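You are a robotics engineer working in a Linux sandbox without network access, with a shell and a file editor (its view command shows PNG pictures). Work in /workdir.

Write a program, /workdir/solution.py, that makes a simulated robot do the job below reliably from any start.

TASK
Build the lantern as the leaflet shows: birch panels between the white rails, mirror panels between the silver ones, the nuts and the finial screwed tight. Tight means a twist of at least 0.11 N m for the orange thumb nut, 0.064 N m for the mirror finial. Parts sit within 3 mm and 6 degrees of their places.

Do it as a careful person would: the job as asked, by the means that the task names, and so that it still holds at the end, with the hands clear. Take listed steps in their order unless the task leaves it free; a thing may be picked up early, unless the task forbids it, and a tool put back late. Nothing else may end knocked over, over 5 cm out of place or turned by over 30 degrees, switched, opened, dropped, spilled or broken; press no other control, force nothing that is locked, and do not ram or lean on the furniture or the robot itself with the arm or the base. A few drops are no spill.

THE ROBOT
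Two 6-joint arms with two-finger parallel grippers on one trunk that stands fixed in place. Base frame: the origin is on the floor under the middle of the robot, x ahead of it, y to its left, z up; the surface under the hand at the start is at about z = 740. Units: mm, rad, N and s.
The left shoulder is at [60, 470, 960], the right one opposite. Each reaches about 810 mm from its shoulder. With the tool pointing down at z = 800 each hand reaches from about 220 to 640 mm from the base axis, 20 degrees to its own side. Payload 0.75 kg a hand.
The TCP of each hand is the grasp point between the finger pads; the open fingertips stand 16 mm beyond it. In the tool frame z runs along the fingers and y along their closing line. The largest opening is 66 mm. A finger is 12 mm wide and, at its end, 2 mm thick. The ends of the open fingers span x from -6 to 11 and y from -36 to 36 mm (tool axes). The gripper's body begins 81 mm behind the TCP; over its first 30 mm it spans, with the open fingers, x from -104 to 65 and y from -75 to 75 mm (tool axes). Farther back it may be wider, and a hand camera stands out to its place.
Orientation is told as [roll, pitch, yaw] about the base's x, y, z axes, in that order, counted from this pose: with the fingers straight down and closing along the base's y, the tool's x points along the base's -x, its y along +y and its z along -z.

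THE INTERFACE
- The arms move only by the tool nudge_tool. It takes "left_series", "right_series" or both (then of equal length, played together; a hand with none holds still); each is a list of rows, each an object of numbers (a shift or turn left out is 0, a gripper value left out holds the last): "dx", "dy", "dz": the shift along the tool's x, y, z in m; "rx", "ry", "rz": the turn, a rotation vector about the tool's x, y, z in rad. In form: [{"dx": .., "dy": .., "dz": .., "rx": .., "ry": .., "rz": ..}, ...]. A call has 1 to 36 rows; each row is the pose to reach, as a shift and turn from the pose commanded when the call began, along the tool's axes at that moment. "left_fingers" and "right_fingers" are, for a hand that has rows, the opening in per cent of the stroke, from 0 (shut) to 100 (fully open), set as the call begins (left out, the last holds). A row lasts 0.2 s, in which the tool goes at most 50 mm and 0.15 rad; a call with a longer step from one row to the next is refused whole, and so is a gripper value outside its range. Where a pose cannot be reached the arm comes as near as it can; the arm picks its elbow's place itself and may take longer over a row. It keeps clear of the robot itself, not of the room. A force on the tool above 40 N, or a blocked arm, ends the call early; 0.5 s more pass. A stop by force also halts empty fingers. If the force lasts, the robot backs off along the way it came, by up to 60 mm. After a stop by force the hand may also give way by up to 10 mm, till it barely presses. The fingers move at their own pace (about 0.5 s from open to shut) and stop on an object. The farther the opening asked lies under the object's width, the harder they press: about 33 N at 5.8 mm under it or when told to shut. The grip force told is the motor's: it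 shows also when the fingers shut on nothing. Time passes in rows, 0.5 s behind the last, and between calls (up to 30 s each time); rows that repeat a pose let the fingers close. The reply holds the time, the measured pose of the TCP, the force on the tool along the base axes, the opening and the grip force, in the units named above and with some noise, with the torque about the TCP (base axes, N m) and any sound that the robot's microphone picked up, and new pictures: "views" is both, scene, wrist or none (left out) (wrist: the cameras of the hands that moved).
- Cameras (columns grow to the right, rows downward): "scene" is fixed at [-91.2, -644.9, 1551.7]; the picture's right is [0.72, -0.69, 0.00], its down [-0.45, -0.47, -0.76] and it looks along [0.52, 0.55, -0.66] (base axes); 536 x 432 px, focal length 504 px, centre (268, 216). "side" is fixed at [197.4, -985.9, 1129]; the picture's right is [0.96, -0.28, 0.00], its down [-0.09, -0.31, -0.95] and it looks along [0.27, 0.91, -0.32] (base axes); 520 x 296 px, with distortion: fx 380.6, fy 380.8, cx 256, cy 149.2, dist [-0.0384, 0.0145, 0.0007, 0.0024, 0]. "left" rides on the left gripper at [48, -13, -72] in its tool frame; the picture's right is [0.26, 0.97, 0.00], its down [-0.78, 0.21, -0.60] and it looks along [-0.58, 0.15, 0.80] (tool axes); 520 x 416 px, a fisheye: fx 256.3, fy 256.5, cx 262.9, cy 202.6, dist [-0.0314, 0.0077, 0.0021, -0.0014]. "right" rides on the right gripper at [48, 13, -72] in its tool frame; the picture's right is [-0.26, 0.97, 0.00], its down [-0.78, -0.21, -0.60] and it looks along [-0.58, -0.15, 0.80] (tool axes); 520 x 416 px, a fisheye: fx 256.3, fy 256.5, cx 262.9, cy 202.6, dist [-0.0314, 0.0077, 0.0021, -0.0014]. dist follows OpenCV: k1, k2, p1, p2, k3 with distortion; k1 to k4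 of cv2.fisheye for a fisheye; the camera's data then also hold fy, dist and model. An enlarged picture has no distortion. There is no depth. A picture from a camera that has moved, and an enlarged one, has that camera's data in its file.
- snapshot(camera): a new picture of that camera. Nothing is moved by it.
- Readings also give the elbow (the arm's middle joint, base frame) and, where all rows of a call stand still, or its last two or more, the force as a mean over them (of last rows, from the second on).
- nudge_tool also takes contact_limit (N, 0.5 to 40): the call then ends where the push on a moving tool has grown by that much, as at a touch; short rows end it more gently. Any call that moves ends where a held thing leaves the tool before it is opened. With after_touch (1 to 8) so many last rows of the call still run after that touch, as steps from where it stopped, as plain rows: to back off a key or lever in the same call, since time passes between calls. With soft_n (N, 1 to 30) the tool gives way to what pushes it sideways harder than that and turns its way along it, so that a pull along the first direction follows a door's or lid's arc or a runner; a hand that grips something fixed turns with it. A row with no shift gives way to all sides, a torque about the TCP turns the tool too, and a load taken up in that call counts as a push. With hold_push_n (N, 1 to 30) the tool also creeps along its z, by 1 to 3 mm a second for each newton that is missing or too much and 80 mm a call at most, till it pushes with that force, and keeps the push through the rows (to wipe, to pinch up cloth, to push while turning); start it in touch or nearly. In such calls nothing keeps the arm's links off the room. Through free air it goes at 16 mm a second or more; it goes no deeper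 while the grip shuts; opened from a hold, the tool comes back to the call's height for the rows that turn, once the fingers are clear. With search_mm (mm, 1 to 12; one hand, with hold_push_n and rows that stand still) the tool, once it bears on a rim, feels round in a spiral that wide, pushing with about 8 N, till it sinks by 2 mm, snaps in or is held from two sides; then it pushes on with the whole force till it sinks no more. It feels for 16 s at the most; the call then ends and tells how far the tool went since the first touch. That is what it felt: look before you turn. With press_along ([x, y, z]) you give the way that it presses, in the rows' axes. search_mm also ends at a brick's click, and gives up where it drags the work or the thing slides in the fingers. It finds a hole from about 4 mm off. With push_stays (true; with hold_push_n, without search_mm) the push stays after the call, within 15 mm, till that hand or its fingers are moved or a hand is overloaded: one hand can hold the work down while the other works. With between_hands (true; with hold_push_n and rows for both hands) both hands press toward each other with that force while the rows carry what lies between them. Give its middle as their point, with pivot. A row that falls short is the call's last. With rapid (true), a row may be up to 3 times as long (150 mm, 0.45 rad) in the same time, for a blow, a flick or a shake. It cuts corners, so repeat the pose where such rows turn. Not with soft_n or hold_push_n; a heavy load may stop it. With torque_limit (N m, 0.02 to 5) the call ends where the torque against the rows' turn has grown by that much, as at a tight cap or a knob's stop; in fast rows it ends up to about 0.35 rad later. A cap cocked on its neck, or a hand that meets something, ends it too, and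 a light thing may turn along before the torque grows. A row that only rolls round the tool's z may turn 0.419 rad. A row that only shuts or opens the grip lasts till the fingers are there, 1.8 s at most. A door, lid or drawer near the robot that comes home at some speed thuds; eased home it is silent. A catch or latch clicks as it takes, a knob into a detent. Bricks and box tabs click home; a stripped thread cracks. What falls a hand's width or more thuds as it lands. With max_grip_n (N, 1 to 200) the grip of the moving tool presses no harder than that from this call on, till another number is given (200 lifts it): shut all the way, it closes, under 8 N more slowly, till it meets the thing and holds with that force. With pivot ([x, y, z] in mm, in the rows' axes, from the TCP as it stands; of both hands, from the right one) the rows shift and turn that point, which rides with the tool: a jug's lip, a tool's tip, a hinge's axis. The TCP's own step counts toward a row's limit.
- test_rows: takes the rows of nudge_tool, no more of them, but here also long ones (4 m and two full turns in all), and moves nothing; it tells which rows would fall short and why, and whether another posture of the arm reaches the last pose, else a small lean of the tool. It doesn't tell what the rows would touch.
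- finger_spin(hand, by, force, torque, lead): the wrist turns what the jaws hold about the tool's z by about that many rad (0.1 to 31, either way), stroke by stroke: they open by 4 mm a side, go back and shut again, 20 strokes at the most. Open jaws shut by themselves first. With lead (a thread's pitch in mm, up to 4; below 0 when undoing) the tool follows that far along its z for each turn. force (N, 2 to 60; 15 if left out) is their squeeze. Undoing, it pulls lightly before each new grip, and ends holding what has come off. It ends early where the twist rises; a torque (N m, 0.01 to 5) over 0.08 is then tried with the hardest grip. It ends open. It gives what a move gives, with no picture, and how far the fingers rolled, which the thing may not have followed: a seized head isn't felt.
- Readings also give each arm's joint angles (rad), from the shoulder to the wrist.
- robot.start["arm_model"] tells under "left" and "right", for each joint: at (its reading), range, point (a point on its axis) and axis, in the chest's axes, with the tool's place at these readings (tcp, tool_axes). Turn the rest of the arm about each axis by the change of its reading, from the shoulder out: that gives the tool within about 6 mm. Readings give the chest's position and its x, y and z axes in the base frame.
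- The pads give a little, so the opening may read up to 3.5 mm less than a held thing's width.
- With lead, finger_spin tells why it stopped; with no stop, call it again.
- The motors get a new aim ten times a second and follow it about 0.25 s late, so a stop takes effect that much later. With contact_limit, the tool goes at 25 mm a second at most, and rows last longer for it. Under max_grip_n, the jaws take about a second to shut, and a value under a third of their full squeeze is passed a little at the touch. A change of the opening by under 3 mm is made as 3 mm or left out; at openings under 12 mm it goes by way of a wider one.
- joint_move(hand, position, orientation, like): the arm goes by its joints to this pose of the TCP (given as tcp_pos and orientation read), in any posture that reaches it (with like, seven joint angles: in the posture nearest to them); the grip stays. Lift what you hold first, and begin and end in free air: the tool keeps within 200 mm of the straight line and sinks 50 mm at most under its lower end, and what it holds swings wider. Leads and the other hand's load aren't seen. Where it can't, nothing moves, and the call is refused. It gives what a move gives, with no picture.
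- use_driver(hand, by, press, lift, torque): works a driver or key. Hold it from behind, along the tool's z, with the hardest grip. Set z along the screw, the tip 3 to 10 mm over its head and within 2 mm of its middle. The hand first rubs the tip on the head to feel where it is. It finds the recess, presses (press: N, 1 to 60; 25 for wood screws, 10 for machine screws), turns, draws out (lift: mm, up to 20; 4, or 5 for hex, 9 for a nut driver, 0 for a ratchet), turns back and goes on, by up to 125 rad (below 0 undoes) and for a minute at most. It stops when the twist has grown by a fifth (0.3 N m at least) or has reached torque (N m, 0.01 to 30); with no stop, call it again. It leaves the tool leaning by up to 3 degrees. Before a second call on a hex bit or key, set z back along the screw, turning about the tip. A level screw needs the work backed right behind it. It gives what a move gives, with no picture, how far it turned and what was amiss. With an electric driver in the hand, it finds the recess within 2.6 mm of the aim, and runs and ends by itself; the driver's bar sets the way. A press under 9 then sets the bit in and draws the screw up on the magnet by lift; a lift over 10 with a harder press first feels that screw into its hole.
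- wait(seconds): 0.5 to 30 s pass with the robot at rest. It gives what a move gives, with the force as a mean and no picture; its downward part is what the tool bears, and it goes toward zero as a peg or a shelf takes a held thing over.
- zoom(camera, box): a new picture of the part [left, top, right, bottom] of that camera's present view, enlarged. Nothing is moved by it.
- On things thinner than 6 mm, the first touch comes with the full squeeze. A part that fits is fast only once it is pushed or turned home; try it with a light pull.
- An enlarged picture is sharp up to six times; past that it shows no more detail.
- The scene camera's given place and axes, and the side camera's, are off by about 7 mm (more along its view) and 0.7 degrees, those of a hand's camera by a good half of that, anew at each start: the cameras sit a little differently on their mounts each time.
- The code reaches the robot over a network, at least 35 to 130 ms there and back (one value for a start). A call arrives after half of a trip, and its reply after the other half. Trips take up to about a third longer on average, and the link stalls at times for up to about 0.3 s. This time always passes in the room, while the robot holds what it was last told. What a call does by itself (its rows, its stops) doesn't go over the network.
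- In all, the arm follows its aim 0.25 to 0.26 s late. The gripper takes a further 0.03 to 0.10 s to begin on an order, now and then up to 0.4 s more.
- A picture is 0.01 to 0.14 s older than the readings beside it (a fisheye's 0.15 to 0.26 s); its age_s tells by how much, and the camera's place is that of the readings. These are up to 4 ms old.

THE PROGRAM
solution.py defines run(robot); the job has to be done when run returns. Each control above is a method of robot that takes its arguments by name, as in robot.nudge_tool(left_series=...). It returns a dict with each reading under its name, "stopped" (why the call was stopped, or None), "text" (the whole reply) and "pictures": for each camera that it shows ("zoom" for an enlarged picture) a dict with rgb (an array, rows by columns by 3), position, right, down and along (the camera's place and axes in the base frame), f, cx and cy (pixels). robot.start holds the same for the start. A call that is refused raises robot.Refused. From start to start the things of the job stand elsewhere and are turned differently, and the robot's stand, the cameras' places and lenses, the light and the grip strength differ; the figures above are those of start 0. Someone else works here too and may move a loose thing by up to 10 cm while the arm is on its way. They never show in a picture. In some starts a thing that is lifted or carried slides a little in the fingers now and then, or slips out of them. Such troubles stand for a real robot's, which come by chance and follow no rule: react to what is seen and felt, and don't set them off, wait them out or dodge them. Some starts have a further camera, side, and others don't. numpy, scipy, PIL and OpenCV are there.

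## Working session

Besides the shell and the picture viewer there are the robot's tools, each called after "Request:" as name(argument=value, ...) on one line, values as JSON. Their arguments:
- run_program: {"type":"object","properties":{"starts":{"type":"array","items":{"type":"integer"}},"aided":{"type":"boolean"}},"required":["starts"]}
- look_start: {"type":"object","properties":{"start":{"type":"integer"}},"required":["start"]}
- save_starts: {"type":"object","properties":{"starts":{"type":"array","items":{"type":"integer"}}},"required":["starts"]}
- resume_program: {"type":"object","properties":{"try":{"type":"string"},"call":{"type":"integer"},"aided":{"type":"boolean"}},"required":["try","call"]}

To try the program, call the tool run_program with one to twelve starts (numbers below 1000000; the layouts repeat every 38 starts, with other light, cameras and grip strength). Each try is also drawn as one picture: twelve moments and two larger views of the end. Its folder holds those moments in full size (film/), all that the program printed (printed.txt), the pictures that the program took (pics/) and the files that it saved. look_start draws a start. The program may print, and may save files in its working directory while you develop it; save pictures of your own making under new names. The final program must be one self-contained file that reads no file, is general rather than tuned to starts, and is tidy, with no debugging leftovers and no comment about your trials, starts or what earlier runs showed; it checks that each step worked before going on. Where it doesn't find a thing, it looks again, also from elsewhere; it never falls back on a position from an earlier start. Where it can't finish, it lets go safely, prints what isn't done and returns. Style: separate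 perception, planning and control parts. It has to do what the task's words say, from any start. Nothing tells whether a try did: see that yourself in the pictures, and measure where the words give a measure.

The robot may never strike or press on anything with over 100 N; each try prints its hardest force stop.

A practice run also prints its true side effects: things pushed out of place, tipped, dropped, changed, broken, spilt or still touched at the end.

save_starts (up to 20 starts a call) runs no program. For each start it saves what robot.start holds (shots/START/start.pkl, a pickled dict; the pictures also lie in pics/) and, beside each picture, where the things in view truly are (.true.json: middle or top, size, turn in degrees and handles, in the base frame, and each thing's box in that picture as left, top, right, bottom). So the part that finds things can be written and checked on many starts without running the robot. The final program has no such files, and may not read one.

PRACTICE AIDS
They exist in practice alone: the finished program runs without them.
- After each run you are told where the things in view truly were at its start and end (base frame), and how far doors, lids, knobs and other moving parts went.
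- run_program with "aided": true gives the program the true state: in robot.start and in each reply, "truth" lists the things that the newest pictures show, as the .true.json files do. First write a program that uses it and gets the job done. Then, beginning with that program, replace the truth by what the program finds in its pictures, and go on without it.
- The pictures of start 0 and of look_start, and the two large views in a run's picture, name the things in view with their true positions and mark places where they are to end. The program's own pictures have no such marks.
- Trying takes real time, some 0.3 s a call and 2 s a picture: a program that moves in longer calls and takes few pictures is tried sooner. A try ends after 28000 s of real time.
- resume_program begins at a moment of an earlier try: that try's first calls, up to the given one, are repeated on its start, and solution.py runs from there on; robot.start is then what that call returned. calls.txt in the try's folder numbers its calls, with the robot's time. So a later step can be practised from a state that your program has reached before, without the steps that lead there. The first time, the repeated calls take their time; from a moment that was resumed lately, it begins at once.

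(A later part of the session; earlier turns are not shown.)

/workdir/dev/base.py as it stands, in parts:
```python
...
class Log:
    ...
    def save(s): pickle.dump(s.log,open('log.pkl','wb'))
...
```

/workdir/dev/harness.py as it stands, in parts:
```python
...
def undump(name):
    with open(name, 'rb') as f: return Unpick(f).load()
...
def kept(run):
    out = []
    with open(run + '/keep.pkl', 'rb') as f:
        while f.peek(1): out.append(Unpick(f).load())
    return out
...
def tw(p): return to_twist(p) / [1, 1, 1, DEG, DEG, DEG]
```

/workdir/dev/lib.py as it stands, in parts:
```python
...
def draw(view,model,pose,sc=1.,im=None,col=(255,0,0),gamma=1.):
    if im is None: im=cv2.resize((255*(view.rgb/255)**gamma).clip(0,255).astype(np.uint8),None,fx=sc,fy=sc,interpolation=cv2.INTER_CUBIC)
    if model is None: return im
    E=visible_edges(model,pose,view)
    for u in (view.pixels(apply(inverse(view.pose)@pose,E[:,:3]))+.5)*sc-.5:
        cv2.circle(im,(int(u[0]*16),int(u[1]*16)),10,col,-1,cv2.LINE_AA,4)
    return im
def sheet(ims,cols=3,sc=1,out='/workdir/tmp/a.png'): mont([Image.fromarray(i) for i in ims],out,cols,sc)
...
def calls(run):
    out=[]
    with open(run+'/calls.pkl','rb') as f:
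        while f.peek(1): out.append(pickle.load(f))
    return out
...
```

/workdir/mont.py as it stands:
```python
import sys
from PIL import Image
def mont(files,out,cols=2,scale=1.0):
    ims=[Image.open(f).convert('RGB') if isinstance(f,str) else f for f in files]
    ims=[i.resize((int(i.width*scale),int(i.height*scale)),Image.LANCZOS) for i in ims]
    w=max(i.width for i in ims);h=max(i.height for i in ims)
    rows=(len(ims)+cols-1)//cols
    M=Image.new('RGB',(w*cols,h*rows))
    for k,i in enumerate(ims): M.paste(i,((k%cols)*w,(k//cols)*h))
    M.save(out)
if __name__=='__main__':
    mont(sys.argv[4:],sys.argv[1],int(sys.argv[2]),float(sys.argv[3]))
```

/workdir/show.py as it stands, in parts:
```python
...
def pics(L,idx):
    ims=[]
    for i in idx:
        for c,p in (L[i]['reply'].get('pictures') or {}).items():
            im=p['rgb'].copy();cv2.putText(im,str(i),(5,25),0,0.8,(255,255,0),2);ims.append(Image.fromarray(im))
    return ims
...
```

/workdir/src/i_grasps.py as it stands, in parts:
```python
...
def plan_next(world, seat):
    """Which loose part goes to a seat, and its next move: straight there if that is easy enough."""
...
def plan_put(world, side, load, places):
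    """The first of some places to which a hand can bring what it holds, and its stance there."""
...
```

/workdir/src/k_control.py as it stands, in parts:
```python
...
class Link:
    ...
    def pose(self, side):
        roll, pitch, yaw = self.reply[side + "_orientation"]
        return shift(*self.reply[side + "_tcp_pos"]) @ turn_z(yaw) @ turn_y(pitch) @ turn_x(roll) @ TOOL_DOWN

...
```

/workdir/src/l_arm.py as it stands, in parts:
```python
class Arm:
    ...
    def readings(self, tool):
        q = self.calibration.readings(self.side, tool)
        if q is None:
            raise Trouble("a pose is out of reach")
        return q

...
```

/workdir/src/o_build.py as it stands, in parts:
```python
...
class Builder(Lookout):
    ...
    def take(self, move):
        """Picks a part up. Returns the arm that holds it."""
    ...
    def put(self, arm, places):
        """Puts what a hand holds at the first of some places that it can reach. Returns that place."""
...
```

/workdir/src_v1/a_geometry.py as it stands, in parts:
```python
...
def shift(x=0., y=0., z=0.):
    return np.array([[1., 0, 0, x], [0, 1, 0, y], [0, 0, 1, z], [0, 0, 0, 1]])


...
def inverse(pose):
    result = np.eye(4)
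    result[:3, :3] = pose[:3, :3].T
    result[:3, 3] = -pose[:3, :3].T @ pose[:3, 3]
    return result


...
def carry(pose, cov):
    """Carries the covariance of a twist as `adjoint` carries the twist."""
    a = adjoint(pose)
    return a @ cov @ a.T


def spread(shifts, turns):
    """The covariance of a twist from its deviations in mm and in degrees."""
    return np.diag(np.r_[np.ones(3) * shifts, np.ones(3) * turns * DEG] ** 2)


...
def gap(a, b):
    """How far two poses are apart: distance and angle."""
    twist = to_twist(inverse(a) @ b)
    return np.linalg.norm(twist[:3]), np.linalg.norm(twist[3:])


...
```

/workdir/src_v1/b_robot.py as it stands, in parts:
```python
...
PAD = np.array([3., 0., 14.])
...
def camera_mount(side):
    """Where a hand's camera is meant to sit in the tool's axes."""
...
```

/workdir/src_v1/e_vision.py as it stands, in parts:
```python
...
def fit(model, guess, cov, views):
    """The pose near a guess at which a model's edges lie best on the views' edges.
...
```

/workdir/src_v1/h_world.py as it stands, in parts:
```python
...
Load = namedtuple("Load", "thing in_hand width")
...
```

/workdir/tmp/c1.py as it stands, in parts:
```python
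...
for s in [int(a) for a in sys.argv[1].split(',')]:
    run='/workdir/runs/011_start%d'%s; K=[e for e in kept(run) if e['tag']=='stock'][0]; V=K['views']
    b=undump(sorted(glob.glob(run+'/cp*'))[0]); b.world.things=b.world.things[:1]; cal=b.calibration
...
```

```bash
cd /workdir && awk '$1>=344 && $1<=392' runs/013_start38/log.txt | grep -v "travel\|anchor" | cut -c1-200; echo; awk '$1>=345 && $1<=386' runs/013_start40/log.txt | grep -v "travel\|anchor" | cut -c1-200; grep -h "PECK" runs/013_*/log.txt | awk '{print $4}' | sort | uniq -c
```

```text
 344  432.4 placed post 0.81 221 [-0.54  0.27  0.06  0.17 -0.01  0.  ] [0.11 0.11 0.13]
 344  432.4 CHECKPOINT birch panel cpu 46.97 wall 1293.55
 344  432.4 PLAN birch panel left 2.99 30.00 True [ 28.2  -48.84  15.8 ]
 346  438.8 seen birch panel 0.86 94 [ 1.58 -0.51 -0.83  0.05 -0.19 -0.49]
 348  441.5 aim left [-0.65  0.   -1.23] 7.27
 349  442.4 aim left [-0.27  0.    2.59] 9.02
 350  443.2 aim left [-0.4   0.    1.83] 8.36
 353  445.9 gripped 3.90 [ 0.99 -0.05  1.61 -0.8  -0.31 -0.18] 33.10
 354  447.7 TROUBLE no place for the birch panel as it is held
 358  453.3 CHECKPOINT birch panel cpu 47.56 wall 1337.95
 358  453.3 watch 1.42 False
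 361  460.6 held birch panel 1 0.62 84 [0.16 0.16 0.36] [ 0.11 -0.15 -0.09] [0.22 0.91 1.71]
 361  460.6 watch 1.42 True
 368  465.6 held birch panel 2 0.77 113 [0.19 0.91 0.78] [0.2  0.03 0.51] [0.17 0.12 0.18]
 368  465.6 aim left [ 0.74  0.   -3.26] 13.97
 369  467.1 aim left [ 0.56  0.   -0.52] 7.26
 370  467.8 aim left [-0.01  0.   -0.76] 9.79
 371  468.6 aim left [-0.26  0.   -0.74] 9.91
 372  469.4 aim left [-0.43  0.   -0.72] 10.13
 373  470.1 aim left [-0.91  0.   -0.82] 11.36
 375  472.3 PECK birch panel (0, 0) [ 0.33  2.21 -7.31] [ 1.96 -0.69  1.16]
 376  473.4 lower 12.80 [-0.14 -0.44 -0.51] [-0.28  0.15  0.36] [6.3, -9.1, -1.8]
 384  478.6 placed birch panel 0.80 148 [-0.61  0.22 -0.17  0.03  0.61  0.41] [0.19 0.11 0.16]
 384  478.6 CHECKPOINT birch panel cpu 49.26 wall 1440.95
 384  478.6 PLAN birch panel left 2.84 30.00 True [ 28.2  -48.84  15.8 ]
 386  480.5 seen birch panel 0.72 54 [ 0.2  -1.23  0.22 -0.01  0.01  0.33]
 388  483.6 aim left [-0.75  0.   -1.71] 9.44
 389  484.3 aim left [-0.08  0.   -0.6 ] 8.69
 391  486.3 gripped 3.90 [ 0.66  0.81  0.14 -0.24  0.46 -0.39] 33.40
 392  489.6 TROUBLE no place for the birch panel as it is held

 345  450.7 placed birch panel 0.84 129 [-0.65 -1.35 -0.12 -0.21 -0.96  0.29] [0.23 0.15 0.13]
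 345  450.7 CHECKPOINT birch panel cpu 47.44 wall 1295.95
 345  450.7 PLAN birch panel left 2.16 20.00 True [28.2  48.84 15.8 ]
 347  453.8 seen birch panel 0.85 95 [ 0.13  0.32 -0.5   0.05  0.09  1.01]
 349  456.5 aim left [ 1.4   0.   -4.09] 12.18
 350  457.5 aim left [ 0.33  0.   -0.95] 7.61
 351  458.3 aim left [-0.02  0.   -0.58] 8.21
 353  460.2 gripped 3.90 [-0.4   0.26 -1.92  0.51  0.24  0.36] 23.40
 354  462.0 TROUBLE no place for the birch panel as it is held
 358  467.3 CHECKPOINT birch panel cpu 47.80 wall 1328.26
 358  467.3 watch 0.98 False
 361  474.0 held birch panel 1 0.81 83 [ 0.46  2.13 -2.08] [-1.53  0.31  1.77] [0.19 0.39 1.04]
 361  474.0 watch 0.80 True
 368  479.2 held birch panel 2 0.71 69 [ 0.06 -2.18 -2.71] [0.73 0.21 0.07] [0.23 0.34 0.19]
 368  479.2 aim left [-0.23  0.    0.33] 6.38
 369  481.2 PECK birch panel (0, 0) [-0.11  0.59 -5.69] [-0.27 -0.15  0.07]
 370  482.4 lower 12.80 [-0.9  -3.37  3.13] [ 0.59 -0.15  0.03] [2.2, -3.0, 11.9]
 378  487.5 placed birch panel 0.84 105 [ 0.13  2.2  -0.21 -0.02 -0.2  -0.36] [0.13 0.24 0.16]
 378  487.5 CHECKPOINT birch panel cpu 49.44 wall 1415.40
 378  487.5 PLAN birch panel left 2.54 20.00 True [28.2  48.84 15.8 ]
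 380  489.6 seen birch panel 0.98 58 [-0.02  2.2   0.15  0.03 -0.2  -0.32]
 382  493.2 aim left [ 0.08  0.   -1.78] 8.16
 383  493.9 aim left [-0.19  0.   -0.22] 8.17
 385  495.9 gripped 3.90 [ 0.41 -0.44  1.16  0.1   0.46 -0.16] 23.00
 386  499.3 TROUBLE no place for the birch panel as it is held
     55 birch
      7 candle
      2 frame
     23 mirror
     52 post
```

```bash
cd /workdir && for s in 38 40 41 45 47 52; do echo "== $s"; grep -h "PECK" runs/013_start$s/log.txt | sed 's/ panel//; s/PECK//' | awk '{$2=""; print}' | cut -c1-100 | awk '{printf "%s | ", $0; if (NR%2==0) print ""}'; echo; done
```

```text
== 38
89  candle (0, 0) [-4.9 -5.93 1.64] [-0.27 -0.07 -0.15] | 102  candle (0, 0) [ 0.21 0.65 -6.15] [ 1.01 -0.61 -0.64] | 
138  post (0, 0) [-0.82 0.16 -5.2 ] [-0.36 1.01 0.24] | 176  post (0, 0) [ 0.14 2.7 -5.77] [ 1.19 0.28 -0.89] | 
212  post (0, 0) [ 0.09 1.19 -4.93] [-0.76 0.29 -0.4 ] | 247  post (0, 0) [ 0.55 1.75 -6.61] [1.14 0.41 0.18] | 
286  post (0, 0) [ 0.25 0.17 -4.5 ] [-1.41 0.51 0.01] | 323  post (0, 0) [ 0.82 -1.46 0.5 ] [ 0.48 -0.79 0.2 ] | 
334  post (0, 0) [-0.28 0.02 -4.26] [ 1.18 -0.87 0.16] | 375  birch (0, 0) [ 0.33 2.21 -7.31] [ 1.96 -0.69 1.16] | 
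411  birch (0, 0) [ 0.45 0.72 -3.92] [ 0.71 -0.47 0.63] | 450  birch (0, 0) [ 0.23 1.82 -3.78] [ 1.34 -0.7 1. ] | 
488  birch (0, 0) [ 0.52 -0.77 0.34] [ 0.92 0.11 -0.03] | 501  birch (0, 0) [-0.32 -0.11 -0.92] [ 0.72 -0.59 0. ] | 
514  birch (1, 0) [ 0.76 1.79 -2.8 ] [1.34 0.02 0.45] | 
== 40
87  candle (0, 0) [-0.46 0.25 -5.02] [0.55 0.86 0.12] | 118  post (0, 0) [ 0.2 1.68 -7.3 ] [-0.43 0.61 -0.47] | 
155  post (0, 0) [-1.51 0.4 -5.67] [ 0.4 2.12 -0.34] | 191  post (0, 0) [ 0.6 -2.93 0.54] [ 0.29 0.04 -0.15] | 
202  post (0, 0) [ 0.26 -0.03 -5.49] [ 1.4 1.43 -0.31] | 239  post (0, 0) [ 0.14 1.01 -4.21] [-0.88 -0.22 -0.46] | 
271  post (0, 0) [-0.05 0.69 -3.64] [ 0.63 0.15 -0.25] | 304  post (0, 0) [ 0.28 1.07 -5.38] [-0.43 0.55 -0.55] | 
336  birch (0, 0) [ 0.64 0.71 -4.67] [-0.93 -0.74 -0.79] | 369  birch (0, 0) [-0.11 0.59 -5.69] [-0.27 -0.15 0.07] | 
406  birch (0, 0) [-2.11 -3.03 5.59] [ 0.18 0.01 -1.38] | 415  birch (0, 0) [-0.37 0.69 -4.09] [-0.61 0.2 -0.72] | 
453  birch (0, 0) [-0.06 1.81 -5.86] [-0.7 0.2 -0.97] | 489  birch (0, 0) [ 0.1 2.14 -0.24] [-0.38 0.1 -1.3 ] | 
502  birch (0, 0) [-0.09 -1.52 2.44] [-0.69 -0.39 -0.58] | 514  birch (1, 0) [-0.81 0.88 -4.39] [-0.55 -0.29 -0.1 ] | 

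== 41
89  candle (0, 0) [-0.26 0.78 -2.88] [ 0.89 -0.03 -0.13] | 117  post (0, 0) [ 0.6 0.81 -3.78] [0.78 1.09 0.15] | 
151  post (0, 0) [ 0.02 0.84 -5.72] [0.82 0.96 0.1 ] | 184  post (0, 0) [-0.26 0.04 -3.3 ] [-0.08 1.6 -0.47] | 
214  post (0, 0) [ 0.27 1.32 -5.37] [ 1.33 1.19 -0.11] | 249  post (0, 0) [ 0.1 0.61 -5.61] [1.05 1.6 0.2 ] | 
280  post (0, 0) [ 1.03 1.75 -5.34] [0.13 1.66 0.26] | 315  birch (0, 0) [-0.15 0.16 -2.1 ] [-0.34 -1.19 -0.61] | 
347  birch (0, 0) [ 0.9 2.38 -5.95] [-1.63 0.44 -0.73] | 376  birch (0, 0) [-0.13 1.31 -4.37] [ 0.83 -1.27 -0.68] | 
405  mirror (0, 0) [ 0.31 1.67 -5.12] [ 0.06 -1.02 -0.07] | 438  mirror (0, 0) [-0.12 1.99 -5.25] [ 1.87 -0.55 0.02] | 
476  mirror (0, 0) [ 0.84 -0.03 -0.42] [ 0.55 0.24 -0.25] | 486  mirror (0, 0) [ 0.98 1.33 -5.67] [ 1.08 0.8 -0.44] | 

== 45
110  candle (0, 0) [ 0.29 0.71 -6.36] [ 0.57 -0.32 -0.18] | 142  post (0, 0) [ 0.37 0.28 -3.61] [0.85 0.07 0.22] | 
176  post (0, 0) [ 2.49 -0.98 1.64] [-0.69 -0.05 0.3 ] | 188  post (0, 0) [ 0.81 -2.41 1.24] [ 0.67 -0.23 -0.14] | 
196  post (1, 0) [0.48 0.28 0.69] [ 0.39 -0.51 0.44] | 208  post (-1, 0) [-1.43 -1.33 1.43] [-0.05 0.08 -0.21] | 
215  post (0, 1) [-0.46 -0.35 1.77] [ 0.38 -0.36 -0.01] | 227  post (0, -1) [1.28 0.56 1.24] [ 0.05 -0.53 -0.07] | 
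245  post (0, 0) [-0.73 -2.86 2.27] [-0.75 0.13 0.07] | 257  post (0, 0) [ 0.48 1.33 -3.79] [ 1.17 -1.04 -0.22] | 
289  post (0, 0) [ 0.61 0.9 -5.43] [ 1.58 -0.62 0.06] | 324  post (0, 0) [-0.3 0.85 -4.79] [ 0.94 -0.52 -0.37] | 
356  post (0, 0) [ 0.03 0.95 -5.99] [ 0.35 -0.72 -0.17] | 387  post (0, 0) [ 1.09 0.47 -4.76] [ 0.35 -0.63 0.3 ] | 
424  birch (0, 0) [-1.01 -0.22 -1.06] [-0.82 -0.09 0.22] | 434  birch (0, 0) [ 0.81 0.62 -0.45] [-0.44 -0.13 -0.12] | 
445  birch (1, 0) [ 0.87 0.88 -4.3 ] [-1.01 -0.1 0.04] | 477  birch (0, 0) [-0.2 0.21 0. ] [-0.2 -0.38 -0.04] | 
488  birch (0, 0) [ 0.06 -0.5 -0.38] [-0.26 1.15 0.29] | 497  birch (1, 0) [-0.87 -0.95 -0.2 ] [ 0.36 0.55 -0.14] | 
505  birch (-1, 0) [ 0.02 1.12 -3.74] [-0.45 0.95 0.6 ] | 535  birch (0, 0) [ 0.31 0.58 -4.34] [-0.98 0.42 -0.1 ] | 
570  mirror (0, 0) [-0.38 1.4 -5.3 ] [-1.37 0.51 0. ] | 606  mirror (0, 0) [ 1.66 0.72 -4.12] [-0.85 -0.7 -0.1 ] | 
645  mirror (0, 0) [-1.52 0.98 -3.25] [1.42 0.08 0.17] | 678  mirror (0, 0) [ 1.63 1.15 -4.84] [-1.26 -0.7 0.14] | 
712  frame (0, 0) [ 0.16 -1.45 0.41] [-1.17 -0.83 0.57] | 724  frame (0, 0) [-0.88 0.49 -5.32] [-0.96 -0.65 0.85] | 

== 47
88  candle (0, 0) [-0.09 -0.56 -1.69] [-0.7 0.32 -0.18] | 118  post (0, 0) [ 0.49 1.14 -6.19] [ 1. -0.49 0. ] | 
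145  post (0, 0) [-1.17 -1.57 0.53] [0.08 0.02 0.28] | 158  post (0, 0) [-2.03 0.87 0.53] [ 0.1 -0.14 -0.83] | 
171  post (1, 0) [ 0.24 0.77 -4.84] [ 1.08 0.12 -0.05] | 205  post (0, 0) [-0.11 0.21 -5.24] [ 1.13 -0.09 -0.24] | 
243  post (0, 0) [ 0.21 0.84 -3.96] [0.51 0.64 0.01] | 276  post (0, 0) [ 1.88 1.54 -5.46] [0.84 0.77 0.01] | 
306  post (0, 0) [-2. -2.3 1.22] [ 0.22 -0.01 0.13] | 315  post (0, 0) [ 0.05 0.24 -2.94] [0.56 0.9 0.12] | 
354  birch (0, 0) [-0.13 0.04 -4.62] [-0.27 0.15 -0.23] | 390  birch (0, 0) [-0.28 0.66 -5.39] [0.08 0.55 0.35] | 
426  birch (0, 0) [-1.89 -1.77 -1.15] [-0.1 -1.49 1.97] | 440  birch (0, 0) [ 7.58 -3.08 -3.36] [-0.03 1.78 0.78] | 
471  mirror (0, 0) [-1.14 0.89 -4.56] [-0.62 -0.03 -0.23] | 506  mirror (0, 0) [ 0.87 0.45 -3.6 ] [-0.79 0.01 0.18] | 
538  mirror (0, 0) [ 1. -4.29 0.79] [-0.03 -0.12 -0.82] | 551  mirror (0, 0) [1.94 0.27 1.17] [ 0.5 -0.05 0.21] | 
564  mirror (1, 0) [3.81 1.93 2.05] [-0.27 -0.08 0.39] | 576  mirror (-1, 0) [ 0.77 -0.59 2.08] [ 0.23 0.84 -0.32] | 
590  mirror (0, 1) [0.98 1.02 2.49] [ 0.33 -0.19 0.73] | 604  mirror (0, -1) [-0.59 2.28 -5.17] [ 1.35 0.14 -0.32] | 
638  mirror (0, 0) [10.53 -8.88 0.15] [-0.25 -0.14 1.47] | 651  mirror (0, 0) [ 3.61 -3.88 -0.12] [-0.37 1.74 -0.99] | 
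664  mirror (1, 0) [ 1.92 -2.12 -1. ] [-0.33 1.87 -2.04] | 677  mirror (-1, 0) [ 1.75 -2.21 -0.39] [-0.73 2.66 -2.49] | 
690  mirror (0, 1) [-0.08 -4.31 -0.34] [-0.47 2.66 -2.45] | 703  mirror (0, -1) [ 2.33 -1.79 -1.16] [-1.17 2.89 -2.88] | 
724  mirror (0, 0) [ 4.43 -4.55 -1.95] [-0.17 0.27 0.41] | 
== 52
83  candle (0, 0) [-0.21 0.31 -6.2 ] [0.11 0.7 0.07] | 115  post (0, 0) [-0.64 0.42 -4.01] [ 0.18 2.3 -0.03] | 
154  post (0, 0) [ 0.03 2.17 -6.55] [-1.04 0.77 -0.01] | 188  post (0, 0) [-0.57 -0.31 -3.53] [ 0.69 0.35 -0.03] | 
223  post (0, 0) [-0.31 -2.37 0.05] [-0.37 -0.01 0.18] | 235  post (0, 0) [-0.57 -2.56 0.26] [-1.11 0.65 -0.94] | 
247  post (1, 0) [-1.33 -2.12 0.19] [0.22 0.32 0.46] | 254  post (-1, 0) [ 0.68 1.46 -6.77] [-1.01 0.43 -0.17] | 
291  post (0, 0) [ 0.9 0.27 -6.68] [-1.05 0.65 -0.15] | 327  post (0, 0) [-1.4 -2.57 0.15] [-0.46 -0.39 0.04] | 
338  post (0, 0) [ 0.13 0.46 -4.36] [ 1.09 0.33 -0.15] | 376  birch (0, 0) [ 2.83 1.18 -4.31] [-1.06 0.13 -0.58] | 
413  birch (0, 0) [-0.59 -0.22 -0.88] [ 1.28 -0.42 0.09] | 426  birch (0, 0) [-0.89 -1.86 2.02] [0.38 0.4 0.17] | 
439  birch (1, 0) [-1.83 -0.48 -2.78] [ 0.6 0.6 -0.08] | 475  birch (0, 0) [-0.11 -1.88 2.67] [-0.27 -1.95 1.71] | 
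519  birch (0, 0) [-3.95 -2.62 10.92] [ 0.56 -0.48 -0.53] | 533  birch (0, 0) [ 1.06 -6.04 11.26] [ 0.84 -0.79 0.1 ] | 
547  birch (1, 0) [ 1.84 -4.93 10.74] [ 0.42 0.84 -0.08] | 678  birch (0, 0) [-4.57 -0.53 4.3 ] [-0.6 -3.33 1.5 ] | 
691  birch (0, 0) [-5.19 -1.7 3.63] [-0.15 -4.86 3.33] | 704  birch (1, 0) [-5.36 -0.49 3.69] [-0.85 -4.95 3.48] | 
717  birch (-1, 0) [-6.23 -2.4 4.69] [-0.73 -7.23 5.21] | 730  birch (0, 1) [-6.67 -2.9 3.93] [-0.66 -5.98 4.08] | 
743  birch (0, -1) [-7.14 0.65 1.78] [-0.63 -7.27 5.14] | 764  birch (0, 0) [-4.09 -3.01 3.28] [ 0.14 -5.58 3.34] | 
777  birch (0, 0) [-5.22 -2.38 3.22] [ 0.17 -4.55 2.55] | 790  birch (1, 0) [-6.26 -2. 3.08] [-0.68 -5.24 3.18] | 
803  birch (-1, 0) [-5.21 -1.25 3.7 ] [-0.84 -5.96 3.9 ] | 816  birch (0, 1) [-6.26 -2.38 3.68] [-0.67 -6.27 3.77] | 
829  birch (0, -1) [-5.88 -2.38 3.28] [-0.4 -5.67 3.38] | 850  birch (0, 0) [-5.08 -2.06 2.49] [-0.29 -5.14 3.07] | 
863  birch (0, 0) [-4.65 -1.38 2.49] [-0.85 -4.67 2.92] | 876  birch (1, 0) [-6.57 -1.46 3.01] [-0.43 -6.42 3.69] | 
889  birch (-1, 0) [-5.32 -2.31 4.1 ] [-0.58 -7.05 4.27] | 902  birch (0, 1) [-6.23 -3.55 3.97] [-0.35 -7.28 4.48] | 
915  birch (0, -1) [-6.29 -1.06 3.16] [-0.6 -6.27 2.81] | 
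```

```bash
cd /workdir && cat > tmp/d1.py <<'EOF'
exec(open('/workdir/dev/lib.py').read())
for cp in ('runs/013_start38/cp0344.pkl','runs/013_start40/cp0345.pkl','runs/013_start45/cp0579.pkl','runs/013_start52/cp0448.pkl'):
    b=undump(cp); s=b.todo[0]; m=plan_next(b.world,s)
    g=m.take.grasp
    print(m.cost,m.take.cost,m.put.cost,m.place is s, tw(inverse(m.take.pose@g.tool)@m.take.tool), m.put.grasp is g)
    room=b.world.room(m.take.side); print(room.readings(m.put.tool))
    load=Load(m.thing,inverse(m.take.tool)@m.thing.pose,g.width)
    try: print(plan_put(b.world,m.take.side,load,[s])[1].cost)
    except Trouble as e: print(e)
EOF
python3 tmp/d1.py; awk '$1>=733 && $1<=746' runs/013_start47/log.txt | cut -c1-400
```

```text
2.9937462336585003 0.491112804836507 1.7596712874249336 True [0. 0. 0. 0. 0. 0.] True
[ 0.71  0.97  0.75  0.46  1.09 -1.05]
no place for the birch panel as it is held
2.1577133651022997 0.3422812039160916 1.8024209520202414 True [0. 0. 0. 0. 0. 0.] True
[ 0.93  0.97  0.71 -0.31  1.43  1.54]
no place for the birch panel as it is held
2.9659288370648236 0.5095130604711797 2.12265376301392 True [0. 0. 0. 0. 0. 0.] True
[ 1.01  0.98  0.75 -0.55  1.38  1.58]
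no place for the mirror panel as it is held
4.773590084773382 0.7582923539963913 1.6447637857434492 True [0. 0. 0. 0. 0. 0.] True
[ 1.05  1.02  0.81 -0.65  0.66  0.96]
no place for the birch panel as it is held
 733  865.2 placed mirror panel 0.32 130 [-0.14  1.34  3.8  -0.47 -1.05 -0.69] [0.21 0.27 0.18]
 733  865.2 CHECKPOINT frame cpu 69.64 wall 3186.00
 733  865.2 PLAN frame right 0.55 10.00 True [  0.    0.  110.1]
 734  872.1 travel right 9 5.17 True
 735  872.1 seen frame 0.88 242 [ 0.12 -0.52 -0.59  0.29 -0.08  0.22]
 737  875.5 aim right [ 1.56  0.   -3.25] 8.74
 738  876.4 aim right [ 1.13  0.   -0.31] 8.55
 739  877.2 aim right [-1.4   0.    0.36] 8.64
 742  880.9 gripped 33.80 [ 0.67  1.31 -0.52  0.24  0.09 -0.51] 24.40
 743  883.1 watch 2.49 False
 744  890.8 travel left 4 18.21 True
 745  894.9 TEXT nudge_tool stopped in row 15 (right hand): the held thing left the tool; the commanded pose is now the measured one heard: thud | stopped in row 15 (right hand): the held thing left the tool; the commanded pose is now the measured one
 745  894.9 TROUBLE the frame slipped out of the fingers
```

```bash
cd /workdir && awk '$1>=399 && $1<=449' runs/013_start47/log.txt | grep -v "travel\|aim" | cut -c1-170; cat > tmp/v1.py <<'EOF'
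exec(open('/workdir/dev/lib.py').read())
run,tags,lo,hi=sys.argv[1],sys.argv[2].split(','),int(sys.argv[3]),int(sys.argv[4])
ims=[]
for e in kept('/workdir/runs/'+run):
    if e['tag'] in tags and lo<=e['call']<=hi:
        for v in e['views']:
            sc=400/v.rgb.shape[1]
            im=draw(v,e['kind'],e['guess'],sc,col=(0,255,255),gamma=.7); im=draw(v,e['kind'],e['pose'],sc,im=im)
            cv2.putText(im,'%d %s %s'%(e['call'],e['tag'],v.side),(3,12),0,.45,(255,255,0)); ims.append(im)
sheet(ims[:12],4)
EOF
python3 tmp/v1.py 013_start47 held,seen 399 449
```

```text
 399  516.1 placed birch panel 0.76 135 [ 0.   -0.02  0.29  0.4  -1.7   0.59] [0.17 0.26 0.16]
 399  516.1 CHECKPOINT birch panel cpu 51.61 wall 1583.60
 399  516.1 PLAN birch panel left 0.62 10.00 True [-56.4   0.   15.8]
 401  522.0 seen birch panel 0.77 95 [ 0.15 -0.86 -0.41  0.03  0.03 -0.47]
 407  528.9 gripped 4.00 [ 0.19  0.98 -0.48  0.9   0.23  0.36] 23.20
 408  530.7 watch 2.56 False
 411  541.1 held birch panel 1 0.74 82 [-0.5   2.19 -0.4 ] [-2.11 -0.04  0.55] [0.23 0.62 1.78]
 411  541.1 watch 2.27 True
 415  546.4 anchor left 0.82 177 [-0.33 -0.42  0.36 -0.06  0.06  0.03]
 417  546.4 anchor right 0.50 123 [-0.25 -0.32 -0.43 -0.02  0.05 -0.03]
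 418  546.4 held birch panel 2 0.60 182 [-2.   -2.   -0.75] [ 1.12 -0.67  1.24] [0.12 0.35 0.53]
 426  555.0 PECK birch panel (0, 0) [-1.89 -1.77 -1.15] [-0.1  -1.49  1.97]
 428  556.9 anchor left 0.79 185 [ 0.72 -0.78  0.16 -0.07 -0.01  0.03]
 430  556.9 anchor right 0.52 140 [-0.   -0.59 -0.22 -0.01  0.02 -0.06]
 431  556.9 held birch panel 2 0.43 124 [-1.6  -0.16 -2.13] [-0.23 -0.42 -1.44] [0.17 0.18 0.13]
 432  556.9 held birch panel 1 0.73 37 [ 2.16  4.59 -2.26] [-0.86  1.32 -0.49] [0.29 1.98 1.44]
 440  565.9 PECK birch panel (0, 0) [ 7.58 -3.08 -3.36] [-0.03  1.78  0.78]
 441  567.1 lower 12.80 [ 6.78 -8.87  6.02] [ 1.   -0.36  0.75] [5.1, -7.6, 3.3]
 446  572.5 anchor left 0.67 247 [-0.49 -0.17 -0.05 -0.03  0.05 -0.  ]
 448  572.5 anchor right 0.52 116 [-0.48  0.03 -0.57 -0.02  0.06  0.01]
 449  572.5 placed birch panel 0.39 109 [ 0.05  1.9  -0.34 -0.82 -0.84  0.63] [0.14 0.18 0.15]
 449  572.5 CHECKPOINT mirror panel cpu 54.23 wall 1822.68
 449  572.5 PLAN mirror panel left 0.37 10.00 True [56.4  0.  15.8]
```

View /workdir/tmp/a.png

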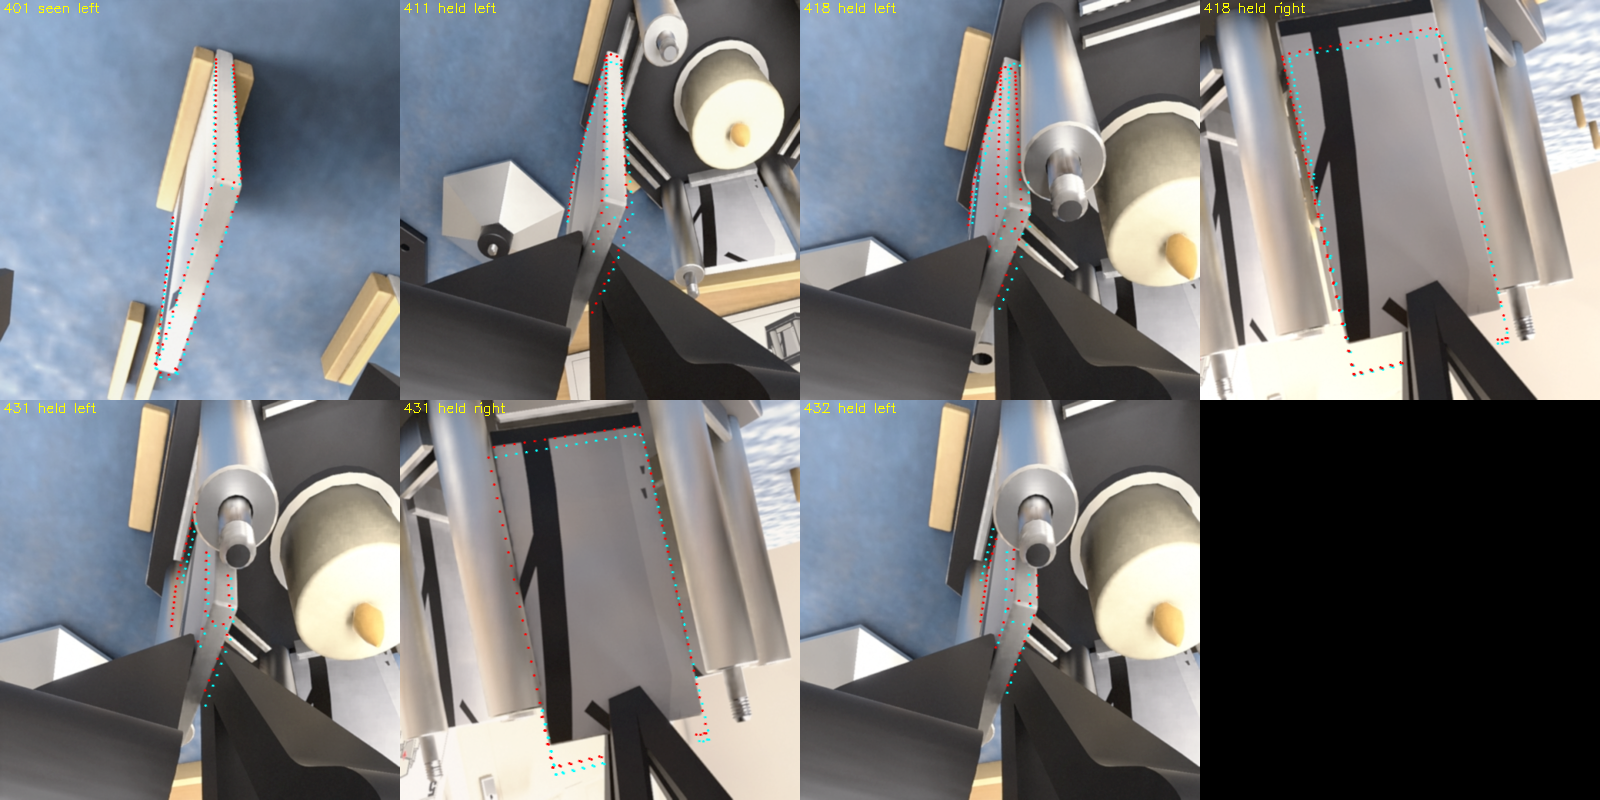

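```bash
cd /workdir && cat > tmp/v2.py <<'EOF'
exec(open('/workdir/dev/lib.py').read())
for run in sys.argv[1:]:
  print(run)
  for e in kept('/workdir/runs/'+run):
    if e['tag']=='held' and len(e['views'])==2:
        kind,G,V=e['kind'],e['guess'],e['views']
        tool=V[0].pose@inverse(camera_mount(V[0].side)); pad=inverse(G)@tool@shift(*PAD)
        n=fit(kind,G,e['cov'],V); cov=carry(pad,spread((3,1.,3),(1.5,5,1.5)))
        W=[fit(kind,shift(z=-d)@G,cov,V) for d in (-5,0,6,12,18)]; w=max(W,key=lambda r:r.match)
        if w.match>n.match+.04 and gap(w.pose,n.pose)[0]>1.5:
            print(e['call'],kind.name,'%.2f %d -> %.2f %d'%(n.match,n.count,w.match,w.count),tw(inverse(G@pad)@w.pose@pad),'world',(w.pose@pad-G@pad)[:3,3])
EOF
time python3 tmp/v2.py 013_start47 013_start52 013_start45
```

```text
013_start47
418 birch panel 0.55 182 -> 0.70 174 [ 1.65  0.09  8.4   1.4  -1.19 -0.05] world [ 0.01 -0.16 -8.56]
431 birch panel 0.43 124 -> 0.73 106 [ 1.49  0.75  7.72 -0.76  0.82  1.59] world [ 0.82 -0.07 -7.86]
630 mirror panel 0.55 177 -> 0.73 176 [ 1.88 -0.29  7.56  1.24 -1.17 -0.18] world [ 0.13  0.45 -7.79]
643 mirror panel 0.64 97 -> 0.81 74 [2.04 0.05 9.83 0.12 0.73 0.89] world [  0.06  -0.05 -10.04]
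656 mirror panel 0.65 103 -> 0.81 84 [ 0.91 -0.01  9.13 -0.63  0.2   1.11] world [-0.81 -0.61 -9.12]
669 mirror panel 0.65 96 -> 0.78 76 [ 1.96  0.58  8.43 -2.05 -0.18  0.3 ] world [ 0.49 -0.44 -8.65]
695 mirror panel 0.66 93 -> 0.72 74 [ 1.93  0.47  8.42 -0.8  -0.16 -0.03] world [ 0.49 -0.05 -8.64]
716 mirror panel 0.58 166 -> 0.77 171 [ 0.98  0.9   8.61  1.9   0.02 -0.68] world [-0.18 -1.01 -8.65]
013_start52
368 birch panel 0.71 131 -> 0.81 135 [-2.75  0.33 -2.68  0.55  2.47  0.31] world [-0.92 -0.95  3.62]
470 birch panel 0.57 146 -> 0.65 107 [ 9.37 -0.44  6.55  0.22  0.99 -0.89] world [ -0.52   0.81 -11.4 ]
480 birch panel 0.34 89 -> 0.84 68 [ 9.11 -0.13  6.98  1.12  2.44 -0.22] world [  0.42   0.41 -11.46]
496 birch panel 0.24 118 -> 0.62 109 [ 1.95 -0.77  9.06  3.14  7.14  0.25] world [-0.26 -4.58 -8.09]
510 birch panel 0.41 151 -> 0.76 148 [ 3.07 -0.96  9.7   1.13  2.1   1.31] world [ 0.3  -4.42 -9.22]
524 birch panel 0.36 137 -> 0.74 141 [ 2.1  -1.08  9.26  0.98  1.47  0.21] world [ 0.02 -4.99 -8.15]
538 birch panel 0.21 78 -> 0.77 88 [ 2.28 -1.2   9.72  3.3   2.09 -1.21] world [ 0.07 -5.35 -8.52]
552 birch panel 0.32 97 -> 0.60 87 [ 2.61 -0.29  8.22  2.56 -0.06 -1.88] world [ 1.1  -4.13 -7.49]
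013_start45
real	0m54.450s
user	0m49.198s
sys	0m3.622s
```

```bash
cd /workdir && grep -h END runs/013_*/log.txt; python3 - <<'EOF'
exec(open('/workdir/dev/lib.py').read())
C=calls('runs/013_start45'); print(Counter(c[1] for c in C))
import re
# regress wall on sim time, pics, calls over checkpoints
X=[];Y=[]
for run in glob.glob('runs/013_*'):
    C=calls(run); pics=np.cumsum([c[1] in('zoom','snapshot') for c in C]); prev=None
    for l in open(run+'/log.txt'):
        if 'CHECKPOINT' in l:
            w=l.split(); n=int(w[0]); cur=np.array([float(w[1]),pics[n-1],n-pics[n-1],float(w[-1])])
            if prev is not None: d=cur-prev; X.append(d[:3]); Y.append(d[3])
            prev=cur
print(np.linalg.lstsq(np.array(X),np.array(Y),rcond=None)[0])
EOF
awk '$1>=687' runs/013_start45/log.txt | grep -v "anchor" | cut -c1-170
```

```text
 523  605.2 END cpu 56.00 wall 1894.59
 523  616.6 END cpu 56.58 wall 1907.96
 607  775.2 END cpu 75.51 wall 2274.38
 733  837.6 END cpu 102.38 wall 2789.66
1410 2051.7 END cpu 411.31 wall 5755.20
 919 1077.0 END cpu 144.54 wall 4430.82
Counter({'nudge_tool': 488, 'zoom': 203, 'snapshot': 40, 'joint_move': 2})
[-0.15  4.17  4.43]
 687  777.0 placed mirror panel 0.75 138 [ 0.12  0.97 -1.09 -0.37 -0.11  0.48] [0.16 0.17 0.12]
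 687  777.0 CHECKPOINT frame cpu 90.11 wall 2578.24
 687  777.0 PLAN frame right 1.14 30.00 True [  0.    0.  110.1]
 689  787.4 travel right 13 5.85 True
 690  787.4 seen frame 0.89 199 [-1.74 -0.04 -0.01 -0.07  0.13 -0.15]
 692  790.4 aim right [-0.72  0.   -6.83] 10.51
 693  791.2 aim right [-0.4  0.  -0.5] 7.74
 695  793.1 gripped 33.70 [-0.37  0.17  0.54 -0.6  -0.39 -0.25] 33.10
 696  795.5 watch 2.74 False
 697  802.0 travel left 4 8.42 True
 698  808.0 travel right 10 4.34 True
 699  808.0 held frame 1 0.90 126 [-0.62  0.51 -0.08] [-0.33  0.14 -0.16] [0.16 0.15 0.16]
 699  808.0 watch 2.75 True
 704  815.6 held frame 2 0.81 386 [0.35 1.37 0.48] [-0.5  -0.4  -0.07] [0.28 0.27 0.4 ]
 705  816.9 aim right [-1.06  0.   -1.63] 8.83
 706  817.6 aim right [1.  0.  0.5] 11.73
 707  818.4 aim right [1.53 0.   0.78] 8.29
 708  819.2 aim right [ 0.48  0.   -0.63] 9.61
 709  820.1 aim right [-0.83  0.    0.75] 11.29
 710  820.9 aim right [ 1.21  0.   -1.59] 8.59
 712  823.0 PECK frame (0, 0) [ 0.16 -1.45  0.41] [-1.17 -0.83  0.57]
 717  824.6 held frame 2 0.73 384 [1.15 0.2  0.24] [1.3  0.68 0.32] [0.21 0.12 0.25]
 718  826.1 aim right [-1.15  0.   -1.17] 10.11
 719  826.9 aim right [-0.07  0.    0.44] 12.17
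 720  827.7 aim right [0.76 0.   0.32] 7.31
 721  828.5 aim right [0.44 0.   0.45] 6.43
 722  829.2 aim right [-0.76  0.    0.07] 7.06
 723  830.0 aim right [ 0.18  0.   -0.03] 7.40
 724  831.4 PECK frame (0, 0) [-0.88  0.49 -5.32] [-0.96 -0.65  0.85]
 725  832.7 lower 107.10 [1.02 0.24 0.07] [ 0.42 -0.37  0.44] [5.0, 7.2, 7.1]
 733  837.6 placed frame 0.82 453 [-0.05 -0.26  0.93  0.25 -0.17  0.76] [0.29 0.3  0.44]
 733  837.6 CHECKPOINT end cpu 102.38 wall 2789.66
 733  837.6 END cpu 102.38 wall 2789.66
```

```bash
cd /workdir && python3 tmp/v1.py 013_start41 seen 495 512 && cp tmp/a.png tmp/b.png && python3 tmp/v1.py 013_start45 seen,held,placed 687 999 && python3 -c "
from PIL import Image
a=Image.open('tmp/a.png');b=Image.open('tmp/b.png');c=Image.new('RGB',(1600,a.height+400));c.paste(a,(0,0));c.paste(b,(0,a.height));c.resize((1300,c.height*13//16)).save('tmp/a.png')"; grep seen runs/013_start41/log.txt | tail -2
```

```text
 581  737.2 seen frame 0.29 196 [ 1.09 -0.57  0.28  0.08  0.    0.19]
 595  759.6 seen frame 0.34 198 [-1.01  0.71 -0.01  0.02 -0.06  1.14]
```

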